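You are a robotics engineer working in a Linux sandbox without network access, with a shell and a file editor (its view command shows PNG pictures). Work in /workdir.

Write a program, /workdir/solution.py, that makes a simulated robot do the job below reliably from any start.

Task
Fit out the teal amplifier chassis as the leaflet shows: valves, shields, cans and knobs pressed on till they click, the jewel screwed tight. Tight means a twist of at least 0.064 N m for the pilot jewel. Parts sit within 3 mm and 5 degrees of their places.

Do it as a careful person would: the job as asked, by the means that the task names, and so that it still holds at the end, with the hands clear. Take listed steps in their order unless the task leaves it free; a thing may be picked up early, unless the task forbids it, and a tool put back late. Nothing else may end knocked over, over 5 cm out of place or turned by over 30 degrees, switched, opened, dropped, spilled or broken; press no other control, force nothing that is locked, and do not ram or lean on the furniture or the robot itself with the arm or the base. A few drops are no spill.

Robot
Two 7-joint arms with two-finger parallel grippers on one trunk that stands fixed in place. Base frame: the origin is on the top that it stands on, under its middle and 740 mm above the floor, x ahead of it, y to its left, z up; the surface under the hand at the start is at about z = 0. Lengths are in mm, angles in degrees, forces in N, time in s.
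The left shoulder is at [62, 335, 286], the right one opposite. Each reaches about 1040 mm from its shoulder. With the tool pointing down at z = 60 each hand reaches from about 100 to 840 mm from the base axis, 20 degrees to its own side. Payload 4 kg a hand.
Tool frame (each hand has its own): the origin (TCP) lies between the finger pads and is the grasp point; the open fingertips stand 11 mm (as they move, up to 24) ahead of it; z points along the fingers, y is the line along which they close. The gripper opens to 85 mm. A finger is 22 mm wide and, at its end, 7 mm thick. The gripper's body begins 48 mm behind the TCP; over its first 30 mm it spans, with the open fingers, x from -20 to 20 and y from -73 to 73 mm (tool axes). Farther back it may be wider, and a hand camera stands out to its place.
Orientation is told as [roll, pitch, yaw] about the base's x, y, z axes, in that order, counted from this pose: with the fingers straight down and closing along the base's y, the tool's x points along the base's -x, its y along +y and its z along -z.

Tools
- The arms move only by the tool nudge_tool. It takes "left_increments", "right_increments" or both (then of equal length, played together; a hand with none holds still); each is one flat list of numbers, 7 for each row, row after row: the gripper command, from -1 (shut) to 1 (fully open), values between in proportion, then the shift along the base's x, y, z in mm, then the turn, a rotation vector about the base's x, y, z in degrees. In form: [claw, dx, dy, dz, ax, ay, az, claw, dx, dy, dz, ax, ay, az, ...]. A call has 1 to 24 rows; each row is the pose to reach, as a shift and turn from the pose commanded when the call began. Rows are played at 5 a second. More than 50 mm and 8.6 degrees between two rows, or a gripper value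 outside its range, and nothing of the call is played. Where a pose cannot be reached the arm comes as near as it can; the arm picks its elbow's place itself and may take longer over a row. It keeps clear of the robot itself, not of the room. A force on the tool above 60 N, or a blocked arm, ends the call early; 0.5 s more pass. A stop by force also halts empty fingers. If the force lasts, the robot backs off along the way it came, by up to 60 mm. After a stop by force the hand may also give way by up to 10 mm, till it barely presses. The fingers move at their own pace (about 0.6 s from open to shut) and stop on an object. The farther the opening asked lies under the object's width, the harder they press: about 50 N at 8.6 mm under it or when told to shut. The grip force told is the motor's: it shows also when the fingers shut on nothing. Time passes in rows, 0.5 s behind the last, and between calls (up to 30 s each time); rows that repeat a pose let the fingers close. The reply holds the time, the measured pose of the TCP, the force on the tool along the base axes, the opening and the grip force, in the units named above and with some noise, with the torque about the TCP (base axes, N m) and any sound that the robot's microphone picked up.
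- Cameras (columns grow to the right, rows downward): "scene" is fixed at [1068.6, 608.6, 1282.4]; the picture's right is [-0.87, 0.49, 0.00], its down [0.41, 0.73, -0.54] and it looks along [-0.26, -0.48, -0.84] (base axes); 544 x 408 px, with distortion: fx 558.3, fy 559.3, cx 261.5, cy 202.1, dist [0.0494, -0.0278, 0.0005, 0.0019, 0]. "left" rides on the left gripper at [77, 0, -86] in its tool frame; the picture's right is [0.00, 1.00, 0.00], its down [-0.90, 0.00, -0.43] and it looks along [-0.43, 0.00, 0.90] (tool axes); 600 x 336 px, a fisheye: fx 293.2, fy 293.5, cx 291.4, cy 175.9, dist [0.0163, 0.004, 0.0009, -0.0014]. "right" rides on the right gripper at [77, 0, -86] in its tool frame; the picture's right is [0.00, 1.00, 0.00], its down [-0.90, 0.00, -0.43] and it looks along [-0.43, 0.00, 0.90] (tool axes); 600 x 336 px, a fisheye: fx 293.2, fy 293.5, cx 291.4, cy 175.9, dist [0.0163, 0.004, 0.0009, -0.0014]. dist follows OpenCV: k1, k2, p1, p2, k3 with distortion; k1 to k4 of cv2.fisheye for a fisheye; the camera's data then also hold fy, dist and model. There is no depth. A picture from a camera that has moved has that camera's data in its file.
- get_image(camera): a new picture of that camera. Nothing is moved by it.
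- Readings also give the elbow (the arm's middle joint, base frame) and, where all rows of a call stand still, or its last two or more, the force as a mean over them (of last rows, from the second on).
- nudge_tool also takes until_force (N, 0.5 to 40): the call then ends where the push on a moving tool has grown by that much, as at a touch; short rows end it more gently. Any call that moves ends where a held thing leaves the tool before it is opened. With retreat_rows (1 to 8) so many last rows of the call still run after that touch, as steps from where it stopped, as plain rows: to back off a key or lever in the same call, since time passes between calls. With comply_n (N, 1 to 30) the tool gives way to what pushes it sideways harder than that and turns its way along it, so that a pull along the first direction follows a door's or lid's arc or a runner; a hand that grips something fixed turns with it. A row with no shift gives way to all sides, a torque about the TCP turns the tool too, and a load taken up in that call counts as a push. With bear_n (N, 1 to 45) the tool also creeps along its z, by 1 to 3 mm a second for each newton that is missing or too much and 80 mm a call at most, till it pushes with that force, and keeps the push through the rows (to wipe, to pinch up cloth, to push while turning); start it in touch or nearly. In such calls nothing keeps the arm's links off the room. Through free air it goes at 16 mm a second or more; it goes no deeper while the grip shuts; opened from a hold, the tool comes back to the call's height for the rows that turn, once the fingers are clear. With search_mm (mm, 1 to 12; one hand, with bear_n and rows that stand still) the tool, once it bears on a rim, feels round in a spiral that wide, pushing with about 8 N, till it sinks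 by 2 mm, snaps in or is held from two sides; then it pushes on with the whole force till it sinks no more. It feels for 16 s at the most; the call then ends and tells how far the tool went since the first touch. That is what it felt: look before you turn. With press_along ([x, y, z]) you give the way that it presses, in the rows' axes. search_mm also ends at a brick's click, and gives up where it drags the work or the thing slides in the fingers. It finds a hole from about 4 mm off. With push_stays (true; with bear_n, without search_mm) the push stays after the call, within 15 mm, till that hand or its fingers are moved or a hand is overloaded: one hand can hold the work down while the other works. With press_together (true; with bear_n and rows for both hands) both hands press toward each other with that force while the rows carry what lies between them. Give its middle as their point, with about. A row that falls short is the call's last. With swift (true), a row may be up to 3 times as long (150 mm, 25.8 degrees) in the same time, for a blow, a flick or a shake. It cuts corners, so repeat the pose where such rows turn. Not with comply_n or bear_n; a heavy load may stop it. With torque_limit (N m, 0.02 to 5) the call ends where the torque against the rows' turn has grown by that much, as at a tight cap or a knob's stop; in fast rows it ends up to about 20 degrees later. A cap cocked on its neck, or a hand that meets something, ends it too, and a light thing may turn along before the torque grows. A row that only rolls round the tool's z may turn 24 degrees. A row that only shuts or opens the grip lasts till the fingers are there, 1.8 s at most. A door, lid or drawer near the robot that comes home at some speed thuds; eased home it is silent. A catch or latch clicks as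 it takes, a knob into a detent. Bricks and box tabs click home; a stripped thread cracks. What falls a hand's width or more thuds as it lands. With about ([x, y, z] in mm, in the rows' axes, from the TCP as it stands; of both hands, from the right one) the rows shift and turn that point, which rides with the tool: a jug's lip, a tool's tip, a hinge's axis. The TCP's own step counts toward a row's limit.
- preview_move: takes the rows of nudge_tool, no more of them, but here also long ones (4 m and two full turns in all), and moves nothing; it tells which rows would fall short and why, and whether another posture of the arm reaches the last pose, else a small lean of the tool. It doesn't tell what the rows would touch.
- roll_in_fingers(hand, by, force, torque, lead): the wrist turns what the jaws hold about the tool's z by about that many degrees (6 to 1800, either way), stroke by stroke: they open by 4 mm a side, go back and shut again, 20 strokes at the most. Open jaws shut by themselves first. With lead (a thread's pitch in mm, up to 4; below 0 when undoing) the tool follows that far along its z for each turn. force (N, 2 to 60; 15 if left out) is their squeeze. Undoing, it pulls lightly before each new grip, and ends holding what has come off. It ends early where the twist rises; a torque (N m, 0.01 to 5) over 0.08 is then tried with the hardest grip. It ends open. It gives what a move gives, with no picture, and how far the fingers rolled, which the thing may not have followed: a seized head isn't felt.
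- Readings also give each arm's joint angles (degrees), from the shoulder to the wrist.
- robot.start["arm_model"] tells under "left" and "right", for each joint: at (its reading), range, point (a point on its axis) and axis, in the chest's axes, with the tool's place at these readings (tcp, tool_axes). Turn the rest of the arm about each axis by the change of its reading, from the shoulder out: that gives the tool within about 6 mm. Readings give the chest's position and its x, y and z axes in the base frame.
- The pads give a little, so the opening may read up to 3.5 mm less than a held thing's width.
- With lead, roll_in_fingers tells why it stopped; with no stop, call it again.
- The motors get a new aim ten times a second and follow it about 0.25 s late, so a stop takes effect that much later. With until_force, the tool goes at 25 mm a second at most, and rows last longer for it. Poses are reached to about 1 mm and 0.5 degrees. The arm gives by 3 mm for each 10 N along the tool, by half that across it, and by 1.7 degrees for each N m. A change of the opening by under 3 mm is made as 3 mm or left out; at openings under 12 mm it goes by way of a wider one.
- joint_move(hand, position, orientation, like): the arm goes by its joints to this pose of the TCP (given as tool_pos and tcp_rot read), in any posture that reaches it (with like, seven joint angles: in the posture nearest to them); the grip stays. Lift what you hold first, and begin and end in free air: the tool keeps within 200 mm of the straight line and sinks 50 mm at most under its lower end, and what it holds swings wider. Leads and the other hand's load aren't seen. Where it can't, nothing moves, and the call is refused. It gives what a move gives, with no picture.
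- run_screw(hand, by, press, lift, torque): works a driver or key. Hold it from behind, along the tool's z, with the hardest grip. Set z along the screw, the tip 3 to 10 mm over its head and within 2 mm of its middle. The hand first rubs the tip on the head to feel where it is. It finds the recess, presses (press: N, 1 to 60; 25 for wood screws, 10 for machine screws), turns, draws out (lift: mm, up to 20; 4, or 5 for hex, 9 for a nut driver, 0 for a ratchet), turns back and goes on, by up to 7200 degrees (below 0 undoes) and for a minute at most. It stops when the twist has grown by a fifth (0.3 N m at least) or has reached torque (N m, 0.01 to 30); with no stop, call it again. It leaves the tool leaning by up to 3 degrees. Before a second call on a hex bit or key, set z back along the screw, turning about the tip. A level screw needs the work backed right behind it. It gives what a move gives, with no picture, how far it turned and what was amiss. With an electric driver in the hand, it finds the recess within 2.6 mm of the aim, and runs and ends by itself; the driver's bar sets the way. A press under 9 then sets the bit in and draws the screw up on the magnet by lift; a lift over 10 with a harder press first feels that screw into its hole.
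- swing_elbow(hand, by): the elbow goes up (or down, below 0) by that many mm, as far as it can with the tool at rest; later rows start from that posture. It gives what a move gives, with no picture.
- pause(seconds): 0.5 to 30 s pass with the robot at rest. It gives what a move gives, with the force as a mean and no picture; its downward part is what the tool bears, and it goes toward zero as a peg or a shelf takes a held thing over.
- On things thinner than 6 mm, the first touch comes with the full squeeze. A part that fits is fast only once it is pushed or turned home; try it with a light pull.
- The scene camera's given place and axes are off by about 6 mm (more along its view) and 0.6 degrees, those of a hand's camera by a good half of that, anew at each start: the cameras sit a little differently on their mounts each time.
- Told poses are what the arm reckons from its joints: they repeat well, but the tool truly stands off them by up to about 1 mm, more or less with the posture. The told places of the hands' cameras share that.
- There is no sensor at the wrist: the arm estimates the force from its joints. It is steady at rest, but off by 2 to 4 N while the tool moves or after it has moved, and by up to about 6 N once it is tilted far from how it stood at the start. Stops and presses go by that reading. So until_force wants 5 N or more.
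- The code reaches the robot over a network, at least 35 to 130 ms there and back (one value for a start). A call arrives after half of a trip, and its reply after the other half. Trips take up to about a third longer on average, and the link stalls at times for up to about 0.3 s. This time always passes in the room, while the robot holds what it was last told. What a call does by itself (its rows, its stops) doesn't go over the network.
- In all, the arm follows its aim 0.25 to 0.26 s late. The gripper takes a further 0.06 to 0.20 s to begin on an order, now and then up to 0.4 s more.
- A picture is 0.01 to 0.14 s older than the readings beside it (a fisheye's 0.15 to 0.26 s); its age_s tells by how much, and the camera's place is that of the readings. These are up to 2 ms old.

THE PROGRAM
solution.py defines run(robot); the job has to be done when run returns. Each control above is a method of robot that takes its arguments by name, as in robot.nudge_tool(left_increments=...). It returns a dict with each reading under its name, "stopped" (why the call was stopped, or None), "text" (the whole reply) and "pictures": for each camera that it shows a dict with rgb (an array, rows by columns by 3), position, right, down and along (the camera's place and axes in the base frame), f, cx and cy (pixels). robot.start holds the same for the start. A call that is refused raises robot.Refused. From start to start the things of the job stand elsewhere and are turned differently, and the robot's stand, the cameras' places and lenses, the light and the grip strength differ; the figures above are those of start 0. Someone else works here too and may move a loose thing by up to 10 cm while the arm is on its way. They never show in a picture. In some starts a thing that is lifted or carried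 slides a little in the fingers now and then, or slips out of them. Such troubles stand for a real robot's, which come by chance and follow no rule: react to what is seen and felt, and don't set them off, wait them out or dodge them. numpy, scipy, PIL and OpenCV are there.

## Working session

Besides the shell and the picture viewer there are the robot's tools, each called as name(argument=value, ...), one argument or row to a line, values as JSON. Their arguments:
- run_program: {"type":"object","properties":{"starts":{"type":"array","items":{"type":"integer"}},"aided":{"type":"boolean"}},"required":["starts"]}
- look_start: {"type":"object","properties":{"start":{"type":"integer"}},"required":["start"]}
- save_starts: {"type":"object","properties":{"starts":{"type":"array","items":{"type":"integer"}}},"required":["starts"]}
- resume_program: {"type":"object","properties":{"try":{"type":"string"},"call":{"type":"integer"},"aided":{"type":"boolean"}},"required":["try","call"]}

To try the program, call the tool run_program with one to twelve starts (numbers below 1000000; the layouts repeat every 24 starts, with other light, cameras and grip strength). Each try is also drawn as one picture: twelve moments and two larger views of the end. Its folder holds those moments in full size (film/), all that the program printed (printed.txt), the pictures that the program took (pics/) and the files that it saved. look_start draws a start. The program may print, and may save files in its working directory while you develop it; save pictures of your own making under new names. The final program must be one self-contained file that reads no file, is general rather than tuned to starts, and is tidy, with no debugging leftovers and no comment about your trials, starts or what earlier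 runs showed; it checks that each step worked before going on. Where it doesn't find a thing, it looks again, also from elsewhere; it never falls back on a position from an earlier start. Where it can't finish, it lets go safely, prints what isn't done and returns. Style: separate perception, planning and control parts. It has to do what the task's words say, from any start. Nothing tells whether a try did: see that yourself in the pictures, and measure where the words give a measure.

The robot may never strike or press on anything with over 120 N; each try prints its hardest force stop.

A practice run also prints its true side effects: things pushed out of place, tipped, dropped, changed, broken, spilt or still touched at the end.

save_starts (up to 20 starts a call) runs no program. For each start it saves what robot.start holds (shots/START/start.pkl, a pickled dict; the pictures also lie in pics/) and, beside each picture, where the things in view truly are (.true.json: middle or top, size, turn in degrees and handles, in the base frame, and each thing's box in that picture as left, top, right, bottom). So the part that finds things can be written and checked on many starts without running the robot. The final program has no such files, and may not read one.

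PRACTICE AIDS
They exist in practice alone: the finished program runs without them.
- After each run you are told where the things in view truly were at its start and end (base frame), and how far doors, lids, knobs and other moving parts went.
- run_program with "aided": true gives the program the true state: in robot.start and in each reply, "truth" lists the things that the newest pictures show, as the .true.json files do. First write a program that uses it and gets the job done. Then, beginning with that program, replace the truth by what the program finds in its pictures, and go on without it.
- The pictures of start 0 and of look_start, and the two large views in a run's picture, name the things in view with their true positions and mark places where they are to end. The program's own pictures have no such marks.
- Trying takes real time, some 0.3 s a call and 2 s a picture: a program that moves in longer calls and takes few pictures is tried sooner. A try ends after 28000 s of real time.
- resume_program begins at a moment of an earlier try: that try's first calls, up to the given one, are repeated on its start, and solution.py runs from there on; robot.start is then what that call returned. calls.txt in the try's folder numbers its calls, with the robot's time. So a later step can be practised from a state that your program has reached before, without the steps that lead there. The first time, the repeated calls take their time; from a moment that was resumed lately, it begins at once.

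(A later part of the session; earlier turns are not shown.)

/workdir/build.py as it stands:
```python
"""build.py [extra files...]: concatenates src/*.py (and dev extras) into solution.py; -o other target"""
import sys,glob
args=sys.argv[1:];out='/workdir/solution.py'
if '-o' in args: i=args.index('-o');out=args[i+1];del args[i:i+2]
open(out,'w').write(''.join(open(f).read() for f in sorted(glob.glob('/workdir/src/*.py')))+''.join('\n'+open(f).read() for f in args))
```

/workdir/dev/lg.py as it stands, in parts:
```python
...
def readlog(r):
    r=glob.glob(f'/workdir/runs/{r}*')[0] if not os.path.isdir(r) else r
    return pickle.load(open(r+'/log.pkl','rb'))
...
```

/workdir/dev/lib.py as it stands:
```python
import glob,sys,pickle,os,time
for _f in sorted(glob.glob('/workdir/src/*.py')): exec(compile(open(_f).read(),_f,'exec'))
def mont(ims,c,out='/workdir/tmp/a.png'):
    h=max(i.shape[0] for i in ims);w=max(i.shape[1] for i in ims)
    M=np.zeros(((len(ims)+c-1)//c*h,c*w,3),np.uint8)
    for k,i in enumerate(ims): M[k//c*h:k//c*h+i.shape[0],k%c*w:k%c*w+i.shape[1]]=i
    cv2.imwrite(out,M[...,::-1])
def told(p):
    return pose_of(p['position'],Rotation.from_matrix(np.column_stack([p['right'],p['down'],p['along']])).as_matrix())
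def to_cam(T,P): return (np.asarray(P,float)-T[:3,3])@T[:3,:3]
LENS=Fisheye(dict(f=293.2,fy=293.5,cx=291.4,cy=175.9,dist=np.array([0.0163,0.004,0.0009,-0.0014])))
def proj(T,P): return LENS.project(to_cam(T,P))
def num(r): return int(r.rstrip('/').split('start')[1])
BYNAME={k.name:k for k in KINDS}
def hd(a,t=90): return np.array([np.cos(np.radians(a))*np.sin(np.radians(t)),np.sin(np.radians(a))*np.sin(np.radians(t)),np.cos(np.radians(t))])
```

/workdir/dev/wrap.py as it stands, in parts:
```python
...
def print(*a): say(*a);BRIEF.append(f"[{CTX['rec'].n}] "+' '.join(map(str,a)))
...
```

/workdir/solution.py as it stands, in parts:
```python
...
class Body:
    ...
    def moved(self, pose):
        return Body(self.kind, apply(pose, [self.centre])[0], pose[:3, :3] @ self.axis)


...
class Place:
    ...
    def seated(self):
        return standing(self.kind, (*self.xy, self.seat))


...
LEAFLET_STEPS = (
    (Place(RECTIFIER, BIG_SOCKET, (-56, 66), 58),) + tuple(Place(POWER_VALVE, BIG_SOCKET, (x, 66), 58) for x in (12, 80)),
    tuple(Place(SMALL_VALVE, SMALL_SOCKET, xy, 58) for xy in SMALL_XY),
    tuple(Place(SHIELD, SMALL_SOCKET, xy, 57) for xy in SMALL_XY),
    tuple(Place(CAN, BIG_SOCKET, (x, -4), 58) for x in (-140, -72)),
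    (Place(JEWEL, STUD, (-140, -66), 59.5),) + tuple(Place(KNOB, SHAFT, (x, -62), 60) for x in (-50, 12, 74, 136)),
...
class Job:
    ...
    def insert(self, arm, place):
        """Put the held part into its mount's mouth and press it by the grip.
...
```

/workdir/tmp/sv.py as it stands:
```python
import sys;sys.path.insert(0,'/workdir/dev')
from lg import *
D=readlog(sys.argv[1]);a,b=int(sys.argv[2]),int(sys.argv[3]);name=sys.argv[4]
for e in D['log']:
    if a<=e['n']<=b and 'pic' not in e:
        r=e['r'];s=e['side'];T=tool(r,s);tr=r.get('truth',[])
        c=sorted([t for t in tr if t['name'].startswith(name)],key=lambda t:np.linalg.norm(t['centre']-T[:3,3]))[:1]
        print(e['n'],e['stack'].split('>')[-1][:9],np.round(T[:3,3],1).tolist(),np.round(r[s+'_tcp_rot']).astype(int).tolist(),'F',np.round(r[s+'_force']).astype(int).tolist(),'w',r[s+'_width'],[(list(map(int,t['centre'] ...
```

```bash
cd /workdir; grep -A6 "PICK.*small valve.*SEAT" runs/064_start170/trace.txt | grep -E "pushes|PICK" | cut -c1-200; cat > tmp/sv87.py <<'E'
import sys;sys.path.insert(0,'/workdir/dev')
from lg import *
for r in sorted(sum((glob.glob(f'/workdir/runs/{x}_*') for x in sys.argv[1:]),[])):
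    if not os.path.exists(r+'/log.pkl'): continue
    L=readlog(r)['log'];ch=[e for e in L if 'pic' in e][-1]['chassis'];out=[]
    for p in LEAFLET_STEPS[1]:
        c=p.seated.moved(ch).centre;h=[]
        for e in L:
            for t in e['r'].get('truth',[]):
                if t['name']=='small valve' and np.linalg.norm((t['centre']-c)[:2])<5 and t['centre'][2]<88.5:
                    v=int(t['centre'][2])
                    if not h or h[-1][1]!=v: h.append((e['n'],v,e.get('stack','').split('>')[-1][:6]))
        if any(v>86 for _,v,_ in h[1:]) : out.append(h)
    if out: print(r[-12:],out)
E
python3 tmp/sv87.py 053 064 | cut -c1-420
```

```text
[226 t487] PICK left small valve [606.0, 261.0, 22.0] err [-0.1, 1.0, -0.0] tilt 90/90 sure 3.7 lean 30 grip 60 merit 7.4 -> SEAT
[247 t526]   pushes 3 [-0.2,2.3,62.3]@15/3 [-0.4,2.8,59.2]@17/3S [-0.4,2.8,59.3]@1/2S
[255 t553] PICK left small valve [543.0, 398.0, 22.0] err [0.6, 0.7, -0.0] tilt 90/90 sure 3.6 lean 30 grip 60 merit 6.7 -> SEAT
[278 t596]   pushes 3 [61.9,2.8,59.3]@16/4 [62.0,3.3,56.0]@18/3S [62.1,3.2,56.0]@1/1S
[285 t613] PICK left small valve [676.0, 452.0, 10.0] err [1.2, -0.3, -0.0] tilt 90/90 sure 3.8 lean 0 grip 90 merit 0.8 -> ('LIE', [721.0, 390.0, 22.0])
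[306 t658] PICK left small valve [723.0, 391.0, 22.0] err [1.0, 0.3, -0.0] tilt 90/90 sure 3.7 lean 30 grip 60 merit 5.9 -> SEAT
[355 t727]   pushes 6 [124.1,3.3,62.5]@17/3 [124.3,3.0,62.2]@27/3 [119.1,3.9,64.2]@14/2 [124.0,3.0,62.1]@15/1 [124.2,3.1,61.2]@29/5 [123.7,0.4,55.3]@41/6S
[363 t752] PICK left valve shield [547.0, 497.0, 13.0] err [1.0, 1.1, 0.5] tilt 90/90 sure 3.2 lean 30 grip 60 merit 6.7 -> SEAT
053_start148 [[(301, 86, 'dab'), (719, 87, 'dab'), (721, 88, 'dab'), (723, 86, 'dab'), (726, 87, 'insert'), (727, 88, 'insert'), (730, 86, 'insert'), (960, 88, 'insert'), (962, 86, 'insert')], [(244, 86, 'dab'), (719, 87, 'dab'), (720, 88, 'dab'), (723, 86, 'dab'), (726, 88, 'insert'), (730, 86, 'insert')]]
064_start170 [[(245, 86, 'dab'), (426, 87, 'press_'), (451, 86, 'dab')]]
064_start172 [[(327, 86, 'dab'), (596, 87, 'dab'), (597, 88, 'dab'), (600, 86, 'dab'), (806, 88, 'insert'), (808, 86, 'insert')], [(276, 86, 'dab'), (596, 87, 'dab'), (600, 86, 'dab')]]
064_start177 [[(307, 86, 'dab'), (532, 87, 'lift')]]
```

resume_program(
  try="064_start177",
  call=485,
  aided=true,
)

```text
start 177: the program ran to its end; ended at 1007 s after 13 calls; force stops 0; side effects: none; picture: runs/067_start177/film.png
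truly, at the start (base frame, mm): valve amplifier chassis middle [696.0, 21.0, 62.0], turned 1.0 degrees; small valve middle [656.0, 284.0, 22.0], turned 42.0 degrees; small valve middle [623.0, 461.0, 10.0], turned 69.0 degrees; small valve middle [760.0, 355.0, 22.0], turned 99.0 degrees; valve shield middle [674.0, 335.0, 25.0], turned -131.0 degrees; valve shield middle [677.0, 467.0, 18.0], turned 155.0 degrees; valve shield middle [658.0, -242.0, 25.0], turned -95.0 degrees; power valve middle [682.0, -145.0, 30.0], turned -172.0 degrees; power valve middle [547.0, 455.0, 26.0], turned 43.0 degrees; rectifier valve middle [649.0, -348.0, 21.0], turned -31.0 degrees; capacitor can middle [749.0, -358.0, 16.0], turned -72.0 degrees; capacitor can middle [624.0, -176.0, 28.0], turned -41.0 degrees; control knob middle [504.0, -206.0, 12.0], turned -94.0 degrees; control knob middle [843.0, -155.0, 22.0], turned 134.0 degrees; control knob middle [758.0, 413.0, 22.0], turned -148.0 degrees; control knob middle [612.0, 305.0, 22.0], turned 170.0 degrees
truly, at the end (base frame, mm): valve amplifier chassis middle [696.0, 21.0, 62.0], turned 1.0 degrees; small valve middle [759.0, 24.0, 86.0], turned -140.0 degrees; small valve middle [696.0, 23.0, 86.0], turned -139.0 degrees; small valve middle [820.0, 26.0, 86.0], turned -154.0 degrees; valve shield middle [820.0, 26.0, 88.0], turned -148.0 degrees; valve shield middle [758.0, 24.0, 88.0], turned 45.0 degrees; valve shield middle [658.0, -243.0, 25.0], turned -95.0 degrees; power valve middle [775.0, 89.0, 105.0], turned 177.0 degrees; power valve middle [707.0, 87.0, 105.0], turned 80.0 degrees; rectifier valve middle [639.0, 86.0, 98.0], turned 78.0 degrees; capacitor can middle [749.0, -358.0, 16.0], turned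 -72.0 degrees; capacitor can middle [625.0, -176.0, 28.0], turned -49.0 degrees; control knob middle [504.0, -206.0, 12.0], turned -94.0 degrees; control knob middle [843.0, -155.0, 22.0], turned 134.0 degrees; control knob middle [758.0, 413.0, 22.0], turned -148.0 degrees; control knob middle [612.0, 305.0, 22.0], turned 170.0 degrees
 [756.9, 26.8, 145.2] [-0.0, -0.0, 2.0] stopped in row 15 (left hand): the force on the to  [('small va', [758, 25, 86], 1), ('valve sh', [759, 24, 89], 1)]
 [756.8, 26.5, 145.0] [-1.0, 1.0, 5.0] None  [('small va', [758, 25, 86], 1), ('valve sh', [759, 24, 89], 1)]
 [757.2, 26.5, 144.9] [-1.0, 1.0, 8.0] None  [('small va', [758, 25, 86], 1), ('valve sh', [759, 24, 89], 1)]
 [757.9, 26.6, 144.7] [-2.0, 1.0, 12.0] None  [('small va', [758, 24, 86], 0), ('valve sh', [760, 24, 89], 2)]
 [757.7, 26.4, 144.5] [-2.0, 1.0, 17.0] None  [('small va', [758, 24, 86], 0), ('valve sh', [760, 24, 89], 2)]
 [757.6, 26.7, 144.3] [-2.0, 2.0, 20.0] None  [('small va', [758, 24, 86], 0), ('valve sh', [760, 24, 89], 2)]
 [759.0, 26.8, 144.1] [-2.0, 2.0, 23.0] None  [('small va', [759, 24, 86], 1), ('valve sh', [760, 24, 89], 3)]
 [758.8, 26.9, 143.9] [-1.0, 2.0, 28.0] None  [('small va', [759, 24, 86], 2), ('valve sh', [760, 24, 88], 3)]
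 [757.6, 26.9, 143.9] [-0.0, 3.0, 32.0] None  [('small va', [759, 24, 86], 2), ('valve sh', [760, 24, 89], 2)]
 [756.5, 27.1, 143.3] [-2.0, 4.0, 31.0] None heard: snap [('small va', [759, 24, 86], 2), ('valve sh', [759, 24, 88], 1)]
 [755.3, 27.1, 143.8] [0.0, 1.0, 2.0] None heard: snap [('small va', [759, 24, 86], 2), ('valve sh', [758, 24, 88], 0)]
 [754.6, 26.4, 172.9] [-0.0, 2.0, 0.0] stopped in row 3 (left hand): the held thing left  heard: snap [('small va', [759, 24, 86], 2), ('valve sh', [758, 24, 88], 0)]
 [754.9, 26.9, 188.4] [-0.0, 1.0, -0.0] None heard: snap [('small va', [759, 24, 86], 2), ('valve sh', [758, 24, 88], 0)]
```

```bash
cd /workdir && python3 build.py && python3 tmp/sv.py 064_start170 320 358 "small valve" | cut -c1-170; python3 - <<'E'
import sys;sys.path.insert(0,'/workdir/dev')
from lg import *
L=readlog('064_start170')['log'];h=[]
for e in L:
    for t in e['r'].get('truth',[]):
        if t['name']=='small valve' and np.linalg.norm((t['centre']-[564,84,0])[:2])<5:
            v=(int(t['centre'][2]),t.get('tilt'))
            if not h or h[-1][1]!=v: h.append((e['n'],v))
print(h)
E
grep -n -A62 "^class Holds" solution.py
```

```text
320 dab [568.7, 98.8, 87.1] [0, -60, -105] F [1, -2, 8] w 20.0 [([564, 81, 92], 1)]  
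321 dab [568.6, 98.7, 86.3] [0, -61, -105] F [0, -1, 11] w 20.0 [([564, 81, 91], 1)]  
322 dab [568.7, 98.8, 86.2] [0, -61, -105] F [0, -1, 15] w 20.0 [([564, 81, 91], 1)]  
323 dab [568.7, 98.8, 86.1] [0, -61, -105] F [-1, 0, 18] w 20.0 [([564, 81, 91], 1)]  
324 dab [568.6, 99.2, 85.8] [0, -61, -105] F [-2, 1, 24] w 20.0 [([564, 81, 90], 1)]  
325 dab [568.5, 99.3, 85.6] [0, -61, -106] F [0, 2, 28] w 20.0 [([564, 81, 90], 1)]  
326 dab [568.5, 99.3, 85.6] [0, -61, -106] F [3, -2, 3] w 20.0 [([564, 81, 90], 2)]  
327 lift [568.7, 99.2, 92.0] [0, -61, -106] F [3, -2, 0] w 20.0 [([564, 81, 97], 1)]  
328 dab [573.2, 98.1, 92.5] [0, -60, -105] F [1, -1, 0] w 20.0 [([568, 80, 97], 1)]  
329 dab [573.1, 98.2, 88.9] [0, -60, -105] F [2, -1, 0] w 20.0 [([568, 80, 93], 1)]  
330 dab [573.3, 98.1, 87.9] [1, -61, -105] F [2, -1, 7] w 20.0 [([569, 80, 93], 1)]  
331 dab [573.4, 98.2, 87.8] [1, -61, -106] F [1, 0, 12] w 20.0 [([569, 80, 93], 1)]  
332 dab [573.4, 98.2, 87.8] [1, -61, -106] F [1, 0, 15] w 20.0 [([569, 80, 93], 1)]  
333 dab [573.7, 98.1, 87.8] [1, -61, -106] F [3, -2, 0] w 20.0 [([569, 80, 93], 1)]  
334 lift [573.7, 98.1, 92.3] [1, -61, -106] F [3, -1, -1] w 20.0 [([569, 80, 97], 1)]  
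335 dab [567.0, 100.9, 92.5] [0, -60, -105] F [5, 0, 1] w 20.0 [([562, 83, 97], 1)]  
336 dab [567.5, 101.0, 88.6] [0, -60, -105] F [4, 0, 2] w 20.0 [([563, 83, 93], 1)]  
337 dab [567.9, 100.6, 88.1] [0, -60, -105] F [4, 1, 7] w 20.0 [([563, 82, 93], 1)]  
338 dab [568.7, 99.1, 86.3] [1, -61, -106] F [2, -2, 9] w 20.0 [([564, 81, 91], 1)]  
339 dab [568.7, 99.2, 86.0] [1, -61, -106] F [2, -1, 13] w 20.0 [([564, 81, 91], 1)]  
340 dab [568.6, 99.3, 85.6] [1, -61, -106] F [1, 0, 16] w 20.0 [([564, 81, 91], 2)]  
341 dab [568.6, 99.3, 84.9] [1, -62, -106] F [0, 1, 23] w 20.0 [([564, 81, 90], 2)]  
342 dab [568.5, 99.4, 84.6] [1, -62, -106] F [-1, 2, 26] w 20.0 [([564, 81, 90], 2)]  
343 dab [568.5, 99.5, 84.4] [1, -62, -106] F [-2, 2, 30] w 20.0 [([564, 82, 90], 2)]  
344 dab [568.4, 99.7, 84.4] [1, -62, -106] F [2, 1, 0] w 20.0 [([563, 82, 90], 3)]  
345 insert [568.5, 99.6, 84.6] [1, -62, -106] F [-1, 3, 8] w 20.0 [([564, 82, 90], 3)]  
346 insert [568.5, 99.7, 84.5] [1, -63, -106] F [-1, 3, 14] w 20.0 [([563, 82, 90], 3)]  
347 insert [568.6, 99.8, 84.3] [1, -63, -106] F [-3, 5, 23] w 20.0 [([564, 82, 90], 4)]  
348 insert [568.5, 100.0, 84.1] [2, -64, -107] F [-1, 3, 28] w 20.0 [([563, 82, 90], 4)]  
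349 insert [568.5, 100.3, 83.4] [2, -64, -107] F [-3, 4, 35] w 20.0 [([563, 83, 89], 5)]  
350 insert [568.4, 100.6, 83.0] [2, -64, -108] F [-2, 4, 39] w 20.0 [([563, 83, 89], 5)]  
351 insert [568.6, 101.6, 80.4] [3, -64, -108] F [0, 4, 40] w 20.0 [([564, 85, 87], 10)]  
352 insert [568.6, 101.6, 80.4] [3, -64, -108] F [0, 4, 42] w 20.0 [([564, 85, 87], 10)]  
353 insert [569.1, 103.0, 77.7] [2, -64, -108] F [1, 5, 41] w 20.0 [([564, 84, 87], 9)] SNAP 
354 insert [569.3, 103.2, 77.7] [2, -64, -107] F [2, -2, 2] w 20.0 [([564, 84, 87], 10)]  
355 let_go [569.2, 103.2, 77.6] [3, -64, -108] F [3, -3, 2] w 31.7 [([564, 84, 87], 9)]  
356 let_go [569.6, 102.6, 122.6] [3, -64, -108] F [4, -1, -1] w 31.7 [([564, 84, 87], 9)]  
357 travel [574.7, 524.2, 107.9] [7, -29, -149] F [0, 1, 2] w 31.7 [([564, 84, 87], 9)]  
1091:class Holds:
1092-    """How well each arm can hold a body in its place with each of some grips, and the tool poses for that.
1093-
1094-    The hand needs room when it is a little open. A socket may be wider than its part, so there the shut fingertips count too.
1095-    """
1096-
1097-    def __init__(self, body, grips, obstacles, hover=HOVER, sides=tuple(SHOULDERS), least_gap=LEAST_GAP):
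1098-        self.body, self.merit, self.poses = body, {}, {}
1099-        poses = body.frame @ ROLLS[:, None] @ grips
1100-        lean, slant = angle_between(poses[..., :3, 2], -UP), abs(poses[..., 2, 1])
1101-        ease = {side: np.minimum(Posture(side, poses).ease, Posture(side, shifted(poses, UP * hover)).ease) for side in sides}
1102-        left = (lean < 68) & (slant < 0.72) & (np.max(list(ease.values()), axis=0) > 0)
1103-        span = body.span(poses[0, 0, :3, 1])
1104-        slim, shut, gaps = hand_spheres(span + SLIM_MARGIN), hand_spheres(span), np.zeros((3,) + lean.shape)
1105-        if body.kind.plug and body.tilt < 45:
1106-            slim = np.vstack([slim, shut[shut[:, 3] < 1]])
1107-        left[left] = obstacles.gap(poses[left], slim[slim[:, 3] < 1], 2) > least_gap
1108-        gaps[0, left] = obstacles.gap(poses[left], slim, 4)
1109-        left &= gaps[0] > least_gap
1110-        left[left] = is_open_above(poses[left], slim[slim[:, 3] > 7], obstacles)
1111-        wide = hand_spheres(span + WIDE_MARGIN)
1112-        gaps[1, left] = obstacles.gap(poses[left], wide[wide[:, 3] < 4], 4)
1113-        gaps[2, left] = obstacles.gap(poses[left], slim[slim[:, 3] > 4], 10)
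1114-        room = gaps[0] / 2.5 + np.maximum(gaps[1], 0) / 4 + (gaps[2] - 10) / 6
1115-        for side in sides:
1116-            able, limb_room = left & (ease[side] > 0), np.full(lean.shape, -np.inf)
1117-            limb_room[able] = limb_gap(side, poses[able], obstacles, 30)
1118-            merit = room + (limb_room - 30) / 8 + np.minimum(ease[side], 15) / 8 - (lean / 45) ** 2 - 5 * slant
1119-            merit[limb_room <= least_gap] = -np.inf
1120-            self.merit[side], self.poses[side] = merit.max(axis=0), poses[merit.argmax(axis=0), np.arange(len(grips))]
1121-
1122-    def link(self, other, bonus=0):
1123-        """The best way to carry the body from this place to the other's: (merit, side, grip's number)."""
1124-        totals = {side: merit + other.merit[side] + bonus for side, merit in self.merit.items()}
1125-        return max((total.max(), side, int(total.argmax())) for side, total in totals.items())
1126-
1127-
1128-def tool_for(held, goal, tool):
1129-    """The tool pose, turned as little as may be from the present one, that brings a held body to a goal."""
1130-    axis = tool[:3, :3] @ held.axis
1131-    rotation = turn(np.cross(axis, goal.axis), angle_between(axis, goal.axis)) @ tool[:3, :3]
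1132-    return pose_of(goal.centre - rotation @ held.centre, rotation)
1133-
1134-
1135-def plan_press(part, obstacles):
1136-    """The arm, the tool pose and the opening with which the fingertips rest on a standing part's top, or None."""
1137-    opening, leans = 0.6 * part.kind.width, np.arange(-40, 41, 8)
1138-    heights, radii = np.transpose(part.kind.pieces[-1])
1139-    top = np.interp(-opening / 2, -radii, heights) if radii[-1] < opening / 2 else heights[-1]
1140-    rotations = turn([0, 1, 0], leans) @ TOOL_DOWN
1141-    edges = np.column_stack([-np.sign(leans) * PAD_HALF_WIDTH, 0 * leans, np.full(len(leans), tip_ahead(opening))])
1142-    holds = Holds(part, pose_of(UP * (top - part.kind.length / 2) - dot(rotations, edges[:, None]), rotations), obstacles)
1143-    merit, side, grip = holds.link(holds)
1144-    return (side, holds.poses[side][grip], opening) if merit > -np.inf else None
1145-
1146-
1147-def plan_strokes(part, obstacles):
1148-    """How to screw a standing part: the arm, the tool pose at the start of each stroke and the stroke's angle, or None.
1149-
1150-    A leaning tool rolls about another axis than the part's, so its strokes are short.
1151-    """
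1152-    spheres, options = hand_spheres(part.kind.width + 12), []
1153-    for lean, stroke in itertools.product(range(-21, 22, 3), (90, 60, 40, 24, 12)):Traceback (most recent call last):
  File "<stdin>", line 6, in <module>
TypeError: unsupported operand type(s) for -: 'list' and 'list'
```

```bash
cd /workdir && python3 - <<'E'
import sys;sys.path.insert(0,'/workdir/dev')
from lg import *
L=readlog('064_start170')['log'];h=[]
for e in L:
    for t in e['r'].get('truth',[]):
        if t['name']=='small valve' and np.linalg.norm((np.array(t['centre'])-[564,84,0])[:2])<5:
            v=(int(t['centre'][2]),t.get('tilt'))
            if not h or h[-1][1]!=v: h.append((e['n'],v))
print(h)
E
sed -n '/t658\] PICK/,/t752\] PICK/p' runs/064_start170/trace.txt | cut -c1-220; grep -n -A40 "^def hand_spheres" solution.py; grep -n -B1 -A8 "^def tip_ahead" solution.py; grep -n "SOCKET = \|^SMALL_VALVE = \|^LEAST_GAP\|^SLIM_MARGIN\|MOUNT_FOOT = \|SAFE_DEPTH" solution.py
```

```text
[(313, (186, 1)), (316, (109, 1)), (318, (97, 1)), (319, (94, 1)), (320, (92, 1)), (321, (91, 1)), (324, (90, 1)), (326, (90, 2)), (327, (97, 1)), (336, (93, 1)), (338, (91, 1)), (340, (91, 2)), (341, (90, 2)), (344, (90, 3)), (347, (90, 4)), (349, (89, 5)), (351, (87, 10)), (353, (87, 9)), (354, (87, 10)), (355, (87, 9)), (383, (87, 8)), (406, (87, 7)), (491, (87, 6)), (536, (86, 6)), (566, (86, 3)), (567, (86, 2)), (570, (86, 1)), (655, (86, 0))]
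[306 t658] PICK left small valve [723.0, 391.0, 22.0] err [1.0, 0.3, -0.0] tilt 90/90 sure 3.7 lean 30 grip 60 merit 5.9 -> SEAT
[315 t677]   held err [-0.8, -0.7, -1.1] tilt 0/1 
[315 t677]   refit True [-0.2, 0.0] 178.3
[317 t681]   held err [0.1, -0.1, -1.1] tilt 0/1 
[355 t727]   pushes 6 [124.1,3.3,62.5]@17/3 [124.3,3.0,62.2]@27/3 [119.1,3.9,64.2]@14/2 [124.0,3.0,62.1]@15/1 [124.2,3.1,61.2]@29/5 [123.7,0.4,55.3]@41/6S
[363 t752] PICK left valve shield [547.0, 497.0, 13.0] err [1.0, 1.1, 0.5] tilt 90/90 sure 3.2 lean 30 grip 60 merit 6.7 -> SEAT
896:def hand_spheres(opening, held=None):
897-    """Spheres (x, y, z, radius) in the tool frame that fill the fingers, the rest of the hand and what it holds."""
898-    tip, half = tip_ahead(opening), opening / 2
899-    finger = [(x, half + y, tip - 0.5, 0.5) for x in (-10.5, 0, 10.5) for y in (0.5, 6.5)]
900-    finger += [(x, half + 3.5, tip - back, 3.5) for x in (-7.5, 0, 7.5) for back in (4, 11, 18, 26, 34)]
901-    finger += [(x, half + 9.5, tip - back, 3.5) for x in (-6, 6) for back in (11, 20, 30)]
902-    finger += [(x, half + 7, tip - 45, 7) for x in (-10, 10)] + [(x, half + 19, tip - 48, 7) for x in (-6, 6)]
903-    knuckle, rocker = np.array([half + 19, tip - 48]), np.array([50 + opening / 7.5, -66 - opening / 4])
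904-    finger += [(x, *(knuckle + share * (rocker - knuckle)), 8 + 2 * share) for x in (-6, 6) for share in (0.25, 0.5, 0.75, 1)]
905-    finger += [(x, (half + 7) * (1 - share) + 13 * share, (tip - 45) * (1 - share) - 80 * share, 7)
906-               for x in (-12, 12) for share in (0.25, 0.5)]
907-    rest = [(0, y, -69, 21) for y in (-20, 0, 20)] + [(0, y, -92, 21) for y in (-26, 26)]
908-    rest += [(0, 0, -z, 40) for z in (128, 160, 195)] + [(0, 0, -z, 47) for z in (235, 275, 310)]
909-    rest += [(-46, y, -z, 13) for y in (-9, 9) for z in (95, 116)] + [(52, 0, -118, 13)]
910-    rest += [(x, y, -z, 14) for y in (-6, 6) for x, z in ((73, 102), (84, 96), (80, 114), (91, 108))]
911-    rest += [(66, y, -157, 19) for y in (-30, 0, 30)]
912-    spheres = finger + [(x, -y, z, r) for x, y, z, r in finger] + [(x, y, z, r + 4) for x, y, z, r in rest]
913-    if held:
914-        radius, length = held.kind.radius, held.kind.length
915-        spheres += [(*centre, radius) for centre in held.at(np.linspace(0.6 * radius, length - 0.6 * radius, 7))]
916-    return np.array(spheres)
917-
918-
919-def is_open_above(poses, spheres, obstacles):
920-    """For each tool pose, whether nothing hangs over the hand, so that it can come and go straight from above."""
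921-    return np.all([obstacles.gap(shifted(poses, UP * rise), spheres, 8) > rise / 40 for rise in range(40, 241, 40)], axis=0)
922-
923-
924-def limb_gap(side, poses, obstacles, enough=15.0):
925-    """For each tool pose, the least distance of the forearm and the upper arm from the obstacles."""
926-    posture, gaps = Posture(side, poses), []
927-    for end, radius in ((posture.wrist, 62), (SHOULDERS[side], 78)):
928-        limb = posture.elbow[..., None, :] + np.arange(0, 0.81, 0.1)[:, None] * (end - posture.elbow)[..., None, :]
929-        gaps.append(obstacles.distances(limb, radius, enough).min(axis=-1))
930-    return np.min(gaps, axis=0)
931-
932-
933-def arm_gap(side, poses, spheres, obstacles):
934-    """For each tool pose, the least distance of the hand's spheres and of the arm from the obstacles."""
935-    return np.minimum(obstacles.gap(poses, spheres), limb_gap(side, poses, obstacles))
936-
259-
260:def tip_ahead(opening):
261-    """How far the fingertips stand ahead of the TCP; the fingers swing on 57 mm links."""
262-    return 24.3 - 57 + np.sqrt(57 ** 2 - (opening / 2 - 5.4) ** 2)
263-
264-
265-# ======================================================================================
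266-# Perception
267-# ======================================================================================
268-
108:SMALL_VALVE = Kind("small valve", (((0, 5.5), (7, 5.5)), ((7, 9.8), (45, 9.8), (50, 7.5), (53, 3), (55, 0.8))),
114:BIG_SOCKET = Kind("big socket", (((0, 16.6),),))
115:SMALL_SOCKET = Kind("small socket", (((0, 11.3),),))
123:MOUNT_FOOT = {BIG_SOCKET: 69.0, SMALL_SOCKET: 65.0, SHAFT: 57.0, STUD: 57.0}
1045:SLIM_MARGIN, WIDE_MARGIN = 6.0, 16.0
1046:SAFE_DEPTH = 5.0
1047:LEAST_GAP, TIGHT_GAP = 1.2, -0.3
1061:    shallowness = np.maximum(SAFE_DEPTH - np.max(touched * (tip - line[..., 2]), axis=1), 0)
```

```bash
cd /workdir && sed -n 1,66p src/d2_grasps.py; grep -n -A48 "^class Obstacles" solution.py; cat src/d3_planner.py
```

```text
ROLLS = pose_of(np.zeros(3), turn(UP, np.arange(0, 360, 15)))
HOVER = 45.0
SLIM_MARGIN, WIDE_MARGIN = 6.0, 16.0
SAFE_DEPTH = 5.0
LEAST_GAP, TIGHT_GAP = 1.2, -0.3


@functools.cache
def grips_of(kind):
    """Tool poses in a part's frame that hold it across its axis, and how firm, deep and balanced each hold is."""
    lean, height, past = grid_of(range(-165, 181, 15), np.linspace(*kind.hold, 7), (-1, 2, 5, 10)).T
    rotations, tip = turn([0, 1, 0], lean) @ TOOL_DOWN, tip_ahead(kind.width)
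    grips = pose_of(UP * (height - kind.length / 2)[:, None] - rotations[:, :, 2] * (tip - past)[:, None], rotations)
    heights = np.arange(*kind.hold) + 0.5 - kind.length / 2
    line = apply(np.linalg.inv(grips), heights[:, None] * UP)
    touched = (abs(line[..., 0]) < PAD_HALF_WIDTH - 1) & (line[..., 2] < tip - 1) & (line[..., 2] > tip - PAD_LENGTH)
    length = touched.sum(axis=1)
    offset = abs(touched @ heights) / np.maximum(length, 1)
    shallowness = np.maximum(SAFE_DEPTH - np.max(touched * (tip - line[..., 2]), axis=1), 0)
    room = Obstacles(bodies=[Body(kind, np.zeros(3))]).gap(grips, hand_spheres(2 * kind.radius + SLIM_MARGIN))
    usable = (length >= 7) & (room > 1.5)
    return grips[usable], (4 * np.minimum(length / min(20, len(heights) - 4), 1) - offset / 12 - 1.5 * shallowness)[usable]


def end_grips_of(kind):
    """Tool poses in a part's frame that hold it by its two ends, and how firm each hold is."""
    flip, past, beside = grid_of((-90, 90), (3, 5, 8), (-7, -4, 0, 4, 7)).T
    rotations = turn([1, 0, 0], flip)
    positions = rotations[:, :, 0] * beside[:, None] - rotations[:, :, 2] * (tip_ahead(kind.length) - past)[:, None]
    return pose_of(positions, rotations), past / 4 - abs(beside) / 5


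def widest_opening(part, pose, obstacles, margin):
    """The widest opening, up to a margin round a part, for which the hand is about as clear as it can be."""
    openings = np.minimum(part.span(pose[:3, 1]) + np.linspace(margin, SLIM_MARGIN, 7), FULL_OPENING)
    gaps = np.array([obstacles.gap(pose, hand_spheres(opening), 4) for opening in openings])
    return openings[np.argmax(gaps > gaps.max() - 0.8)]


def sidestepped(part, grasp, obstacles):
    """A grasp of a part that lies on its side, moved a little along the closing line if that gives a finger more room."""
    if max(abs(part.axis[2]), abs(part.axis @ grasp[:3, 1])) > 0.7:
        return grasp
    grasps = shifted(grasp, np.outer((0, -1.3, 1.3), grasp[:3, 1]))
    gaps = obstacles.gap(grasps, hand_spheres(2 * part.kind.radius + SLIM_MARGIN), 4)
    return grasps[np.argmax(gaps > gaps.max() - 0.6)]


class Holds:
    """How well each arm can hold a body in its place with each of some grips, and the tool poses for that.

    The hand needs room when it is a little open. A socket may be wider than its part, so there the shut fingertips count too.
    """

    def __init__(self, body, grips, obstacles, hover=HOVER, sides=tuple(SHOULDERS), least_gap=LEAST_GAP):
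        self.body, self.merit, self.poses = body, {}, {}
        poses = body.frame @ ROLLS[:, None] @ grips
        lean, slant = angle_between(poses[..., :3, 2], -UP), abs(poses[..., 2, 1])
        ease = {side: np.minimum(Posture(side, poses).ease, Posture(side, shifted(poses, UP * hover)).ease) for side in sides}
        left = (lean < 68) & (slant < 0.72) & (np.max(list(ease.values()), axis=0) > 0)
        span = body.span(poses[0, 0, :3, 1])
        slim, shut, gaps = hand_spheres(span + SLIM_MARGIN), hand_spheres(span), np.zeros((3,) + lean.shape)
        if body.kind.plug and body.tilt < 45:
            slim = np.vstack([slim, shut[shut[:, 3] < 1]])
175:class Obstacles:
176-    """Boxes, given as (pose, half size), and bodies, with the distance of spheres from them."""
177-
178-    def __init__(self, boxes=(), bodies=()):
179-        self.solids = [(pose, np.asarray(half, float)) for pose, half in boxes]
180-        for body in bodies:
181-            for piece in body.kind.pieces:
182-                low, high = piece[0][0], piece[-1][0]
183-                self.solids.append((pose_of(body.at((low + high) / 2), frame_along(body.axis)),
184-                                    np.array([max(r for _, r in piece), (high - low) / 2])))
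185-
186-    def distances(self, centres, radii, enough=15.0):
187-        """Each sphere's distance from the nearest solid, up to `enough`."""
188-        points = np.ascontiguousarray(centres.reshape(-1, 3).T, np.float32)
189-        radii = np.broadcast_to(radii, centres.shape[:-1]).astype(np.float32).ravel()
190-        result = np.full(len(radii), enough, np.float32)
191-        low, high = (points - radii).min(axis=1, initial=np.inf), (points + radii).max(axis=1, initial=-np.inf)
192-        for pose, half in self.solids:
193-            middle, bound = pose[:3, 3], abs(pose[:3, :3]) @ (half if len(half) == 3 else half[[0, 0, 1]]) + enough
194-            if np.all(middle + bound > low) and np.all(middle - bound < high):
195-                near = np.flatnonzero(points[2] - radii < np.float32(middle[2] + bound[2]))
196-                for k in (0, 1):
197-                    near = near[abs(points[k, near] - middle[k]) - radii[near] < bound[k]]
198-                local = abs(pose[:3, :3].T @ (points[:, near] - middle[:, None]))
199-                out = (local if len(half) == 3 else np.array([np.hypot(*local[:2]), local[2]])) - half[:, None]
200-                distance = np.linalg.norm(np.maximum(out, 0), axis=0) + np.minimum(out.max(axis=0), 0)
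201-                result[near] = np.minimum(result[near], distance - radii[near])
202-        return result.reshape(centres.shape[:-1])
203-
204-    def gap(self, poses, spheres, enough=15.0):
205-        """For each pose, the least distance of the spheres (x, y, z, radius) that ride with it."""
206-        batches = np.array_split(poses.reshape(-1, 4, 4), poses.size // 20000 + 1)
207-        gaps = [self.distances(apply(batch, spheres[:, :3]), spheres[:, 3], enough).min(axis=-1) for batch in batches]
208-        return np.concatenate(gaps).reshape(poses.shape[:-2])
209-
210-
211-BOARD_TOP = 12.0
212-DECK_TOP = 57.0
213-# Boxes of the chassis in its own frame, as (middle, half size): the deck and two transformers.
214-CHASSIS_BOXES = (((0, 0, 34.5), (185, 100, 22.5)), ((-139, 68, 84.5), (32, 23, 27.5)), ((148.5, 68, 84.5), (25, 23, 27.5)))
215-
216-
217-@dataclass(frozen=True)
218-class Place:
219-    """A place on the deck: the part that goes there, the mount that takes it, and the seated foot's height."""
220-    kind: Kind
221-    mount: Kind
222-    xy: tuple
223-    seat: float


@dataclass
class Move:
    """One arm takes a part by a grasp and carries it to a goal: its seat on the chassis, or a stop on the board."""
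    merit: float
    side: str
    part: Body
    grasp: np.ndarray
    goal: Body
    final: bool


def hover_for(kind):
    """How high over its seat a part is clear of what it goes on."""
    return 66.0 if kind is SHIELD else 22.0


class Planner:
    """Chooses the next move. A part that cannot go straight to its seat is first stood up, or laid down another way.

    `balked` holds the points where a grasp has failed.
    """

    GOOD_MERIT = 9.0
    COST_OF_STOP = 3.0

    def __init__(self, bench):
        self.bench, self.balked = bench, []
        self.chance = np.random.default_rng(0)

    def free_spots(self, part, near, room, count):
        """Well spaced points on the board with some room round them: the roomy ones and those near a point first."""
        grid = apply(self.bench.board, [(x, y, BOARD_TOP) for x in range(-135, 136, 15) for y in range(-345, 346, 15)])
        free = self.bench.obstacles(part, floor=False).distances(grid + 6 * UP, 0, room + 35)
        cost = np.where(free > room, np.linalg.norm(grid - near, axis=1) / 8 - free, np.inf)
        spots = []
        while len(spots) < count and np.isfinite(cost.min()):
            spots.append(grid[np.argmin(cost)])
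            cost[np.linalg.norm(grid - spots[-1], axis=1) < 60] = np.inf
        return spots

    def upright_stops(self, part, near):
        return [standing(part.kind, spot) for spot in self.free_spots(part, near, part.kind.radius + 12, 8)]

    def lying_stops(self, part, near):
        """Places to lay a part, with its foot toward each of some headings."""
        spots = self.free_spots(part, near, part.kind.length / 2 + 10, 5)
        return [lying(part.kind, spot, heading) for spot in spots for heading in (180, 120, 240, 90, 270, 60, 300, 0)]

    def unturned_stops(self, part, near):
        """Places to set a part down in the attitude that it has."""
        lift = abs(part.axis[2]) * part.kind.length / 2 + np.hypot(*part.axis[:2]) * part.kind.radius
        spots = self.free_spots(part, near, part.kind.length / 2 + 10, 5)
        return [Body(part.kind, spot + UP * lift, part.axis) for spot in spots]

    def stops_for(self, part):
        """Places to put a held part out of the way: upright, lying, or else as it hangs."""
        middle = self.bench.board[:3, 3] + (part.centre - self.bench.board[:3, 3]) * [0, 1, 0]
        return self.upright_stops(part, middle) + self.lying_stops(part, middle) + self.unturned_stops(part, middle)

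    def move_for(self, part, place, doubt, gap):
        """The first move of the best chain that brings a part to a place, or None. Doubt varies the choice of grip."""
        obstacles, seat = self.bench.obstacles(part), self.bench.seat(place)
        grips, firmness = grips_of(part.kind)
        firmness = firmness + doubt * self.chance.standard_normal(len(grips))
        here = Holds(part, grips, obstacles, least_gap=gap)
        if max(merit.max() for merit in here.merit.values()) == -np.inf:
            return None

        def chain(start, target, outlook, cost):
            """A chain is as good as its worst move, less a cost for each stop, and for seating a part that rests askew."""
            merit, side, grip = start.link(target, firmness)
            charge = cost or (0 if start.body.rests_flat else 2 * self.COST_OF_STOP)
            return Move(min(merit, outlook) + merit / 50 - charge, side, part, start.poses[side][grip], target.body, cost == 0)

        targets = [(Holds(seat, grips, obstacles, hover_for(place.kind) + 10), np.inf, 0)]
        best, near = chain(here, *targets[0]), (part.centre + seat.centre) / 2
        for tier, stops in enumerate((self.upright_stops, self.lying_stops, self.unturned_stops), 1):
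            if best.merit > self.GOOD_MERIT - (tier - 1) ** 2 * 2 * self.COST_OF_STOP:
                break
            onward = list(targets)
            for stop in stops(part, near):
                there = Holds(stop, grips, obstacles)
                outlook = max(chain(there, *target).merit for target in onward)
                if outlook > -np.inf:
                    targets.append((there, outlook, self.COST_OF_STOP + (tier - 1)))
                    best = max(best, chain(here, *targets[-1]), key=lambda move: move.merit)
                    if best.merit > self.GOOD_MERIT - tier * self.COST_OF_STOP + 1:
                        break
        return best if best.merit > -np.inf else None

    def move_aside(self, part, grips, firmness, gap):
        """The best move that takes a part, with one of some grips, to a roomy place on the board, or None."""
        obstacles = self.bench.obstacles(part)
        here = Holds(part, grips, obstacles, least_gap=gap)
        links = [(*here.link(Holds(stop, grips, obstacles), firmness), stop) for stop in self.stops_for(part)]
        merit, side, grip, stop = max(links, key=lambda link: link[0], default=(-np.inf, None, None, None))
        return Move(merit / 10, side, part, here.poses[side][grip], stop, False) if merit > -np.inf else None

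    def move_of(self, part, place, doubt, gap):
        """A move of a part toward the place, or else aside. One that is hemmed in is taken by its ends."""
        failures = sum(np.linalg.norm(point - part.centre) < 15 for point in self.balked)
        ways = [lambda: part.kind is place.kind and self.move_for(part, place, doubt, gap),
                lambda: self.move_aside(part, *grips_of(part.kind), gap)]
        if part.kind.length + WIDE_MARGIN < FULL_OPENING:
            ways.insert(0 if failures % 3 == 2 else 2, lambda: self.move_aside(part, *end_grips_of(part.kind), gap))
        return next(filter(None, (way() for way in ways)), None)

    def next_move(self, place, doubt, favoured):
        """The next move toward filling a place, or None. Parts astray on the deck come first, parts in the way last.

        When in doubt and out of other moves, the fingers may graze what lies round the part.
        """
        parts = [body for body in self.bench.loose if body.kind in PART_KINDS]
        wanted = [part for part in parts if part.kind is place.kind]
        astray = [part for part in parts if self.bench.is_over_deck(part.centre)]
        in_the_way = [part for part in parts if part not in wanted
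                      and any(np.linalg.norm(part.centre - other.centre) < 40 + (part.kind.length + other.kind.length) / 2
                              for other in wanted)]
        hemmed_in = wanted if doubt else []
        for group, gap in ((astray, LEAST_GAP), (wanted, LEAST_GAP), (in_the_way, LEAST_GAP), (hemmed_in, TIGHT_GAP)):
            if moves := [move for part in group if (move := self.move_of(part, place, doubt, gap))]:
                return max(moves, key=lambda move: move.merit + 3 * (move.part in favoured))
        return None
```

```bash
cd /workdir && grep -n -A26 "    def obstacles" solution.py; sed -n 100,126p solution.py; sed -n 216,246p solution.py | grep -n -A14 "class Place"; cat tmp/t3.py | head -40
```

```text
750:    def obstacles(self, without=None, floor=True):
751-        boxes = self.chassis_boxes() + self.scenery
752-        if floor:
753-            boxes += [(pose_of((0, 0, LEAD_THICKNESS - 500), np.eye(3)), (2000, 2000, 500)),
754-                      (shifted(self.board, UP * BOARD_HALF[2]), BOARD_HALF)]
755-            boxes += [(level_pose(*plug.at(-25)[:2], heading_of(plug.axis)), LEAD_RISE_HALF)
756-                      for plug in self.loose if plug.kind is LEAD_PLUG]
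757-        bodies = [body.moved(self.chassis) for body in self.landmarks()] + [ring.moved(self.board) for ring in BOARD_RINGS]
758-        return Obstacles(boxes, bodies + [body for body in self.loose if body is not without])
759-
760-    def locate_chassis(self, views):
761-        """Find the chassis in views of the whole bench. False if it doesn't show."""
762-        chassis, landmarks = find_layout(self.landmarks(), views)
763-        if landmarks >= 7:
764-            self.compare_chassis(fit_layout(chassis, self.landmarks(), views)[0])
765-        return landmarks >= 7
766-
767-    def compare_chassis(self, pose):
768-        """Take a rough pose of the chassis for true if it is far from the one that has been tracked."""
769-        middles = [body.centre for body in MOUNTS.values()]
770-        if self.chassis is None or np.median(np.linalg.norm(apply(pose, middles) - apply(self.chassis, middles), axis=1)) > 4.5:
771-            self.chassis = pose
772-            self.tracker.loosen(Tracker.NUDGE)
773-
774-    def track_chassis(self, view, reaches=(8, 3, 1.5)):
775-        self.chassis = self.tracker.correct(self.chassis, self.landmarks(), view, reaches)
776-
    def radius(self):
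        return max(r for piece in self.pieces for _, r in piece)


RECTIFIER = Kind("rectifier valve", (((0, 9), (11, 9)), ((11, 16.3), (31, 16.3)),
                                     ((31, 15.6), (67, 15.6), (73, 12.5), (77.5, 7), (79, 2))), 11, (11, 68), 32)
POWER_VALVE = Kind("power valve", (((0, 9), (11, 9)), ((11, 18.5), (31, 18.5)),
                                   ((31, 18), (78, 18), (85, 14.5), (91, 8), (93, 2))), 11, (11, 80), 37)
SMALL_VALVE = Kind("small valve", (((0, 5.5), (7, 5.5)), ((7, 9.8), (45, 9.8), (50, 7.5), (53, 3), (55, 0.8))),
                   7, (7, 46), 20)
SHIELD = Kind("valve shield", (((0, 13.4), (62, 13.4)),), 0, (0, 62), 27)
CAN = Kind("capacitor can", (((0, 9), (11, 9)), ((11, 15.7), (59, 15.7))), 11, (11, 59), 31.5)
KNOB = Kind("control knob", (((0, 13.3), (3, 13.3)), ((3, 11.6), (20, 10.8))), 0, (3, 20), 24)
JEWEL = Kind("pilot jewel", (((0, 11), (13, 11)), ((13, 9.6), (17, 9.2), (20.5, 5.5), (22, 1))), 0, (0, 15), 23)
BIG_SOCKET = Kind("big socket", (((0, 16.6),),))
SMALL_SOCKET = Kind("small socket", (((0, 11.3),),))
SHAFT = Kind("shaft", (((0, 6), (3, 6)), ((3, 3), (15, 3))))
STUD = Kind("stud", (((0, 10), (3, 10)), ((3, 4.5), (11, 4.5))))
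BIG_RING = Kind("big holder ring", (((0, 19), (12, 19)),))
SMALL_RING = Kind("small holder ring", (((0, 15.5), (8, 15.5)),))
LEAD_PLUG = Kind("test lead's plug", (((0, 2.5), (15, 5.5)), ((15, 7.3), (49, 7.3)), ((49, 3.2), (79, 3.2))))
PART_KINDS = (RECTIFIER, POWER_VALVE, SMALL_VALVE, SHIELD, CAN, KNOB, JEWEL)
KINDS = PART_KINDS + (BIG_SOCKET, SMALL_SOCKET, SHAFT, STUD, BIG_RING, SMALL_RING, LEAD_PLUG)
MOUNT_FOOT = {BIG_SOCKET: 69.0, SMALL_SOCKET: 65.0, SHAFT: 57.0, STUD: 57.0}


@dataclass(eq=False)
3:class Place:
4-    """A place on the deck: the part that goes there, the mount that takes it, and the seated foot's height."""
5-    kind: Kind
6-    mount: Kind
7-    xy: tuple
8-    seat: float
9-
10-    @property
11-    def rim(self):
12-        """How high over its seat the part stands when it misses the mount's mouth."""
13-        return MOUNT_FOOT[self.mount] + self.mount.length - self.seat
14-
15-    @property
16-    def seated(self):
17-        return standing(self.kind, (*self.xy, self.seat))
import sys;sys.path.insert(0,'/workdir/dev')
from label import *
np.set_printoptions(suppress=True,precision=1,linewidth=180)
S=pickle.load(open('/workdir/tmp/scenes.pkl','rb'));L=pickle.load(open('/workdir/tmp/leaflet.pkl','rb'));MS=pickle.load(open('/workdir/tmp/matshift.pkl','rb'))
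runs={num(r):r for r in glob.glob('/workdir/runs/01[0-2]_*')}
def bench_of(n):
    b=Bench([]);b.chassis=pickle.load(open(runs[n]+'/cal.pkl','rb'))['chassis'];mat=np.add((640,10),MS[n]);b.board=level_pose(*mat,0)
    b.scenery=[(level_pose(*L[n][:3])@pose_of(np.zeros(3),turn([0,1,0],-27))@pose_of(UP*148.5,np.eye(3)),LEAFLET_HALF),(pose_of([285+MS[n][0],-415+MS[n][1],60],np.eye(3)),(125,105,90))]
    b.loose=[Body(BYNAME[k],np.array(p,float),a) for k,p,a,_ in S[n]]+[q for q in fixed_bodies(b.chassis,mat) if q.kind is LEAD_PLUG]
    return b
if __name__=='__main__':
  print([len(grips_of(k)[0]) for k in PART_KINDS])
  for n in map(int,sys.argv[1:]):
    b=bench_of(n);P=Planner(b);t=time.time();out=[]
    for step in LEAFLET_STEPS:
        for place in step:
            s=place.kind.name.split()[0][:3]+':'
            for it in range(5):
                ms=[m for m in [P.next_move(place,0,[])] if m]
                if not ms:
                    s+='FAIL'+str([(p.centre.round().tolist(),int(p.tilt)) for p in b.loose if p.kind is place.kind]);b.loose.remove([p for p in b.loose if p.kind is place.kind][0]);break
                m=max(ms,key=lambda m:m.merit);b.loose.remove(m.part)
                g=np.linalg.inv(m.part.frame)@m.grasp
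                s+=f"{m.side[0]}{int(angle_between(m.grasp[:3,2],-UP)+.5)}/{int(angle_between(g[:3,2],-UP)+.5)}d{tip_ahead(m.part.kind.width)-(np.linalg.inv(g)[2,3]-np.linalg.inv(g)[0,3]*np.linalg.inv(g)[2,2]/(np.linalg.inv(g)[0,2]+1e-9) if abs(g[2,2])<.6 else -75):.0f}({m.merit:.0f}){'' if m.final else 'U' if m.goal.tilt<1 else 'L'}"
                if m.final: break
                b.loose.append(m.goal)
            b.fitted.append(place);out.append(s)
    print(n,int(time.time()-t),' '.join(out),flush=True)
```

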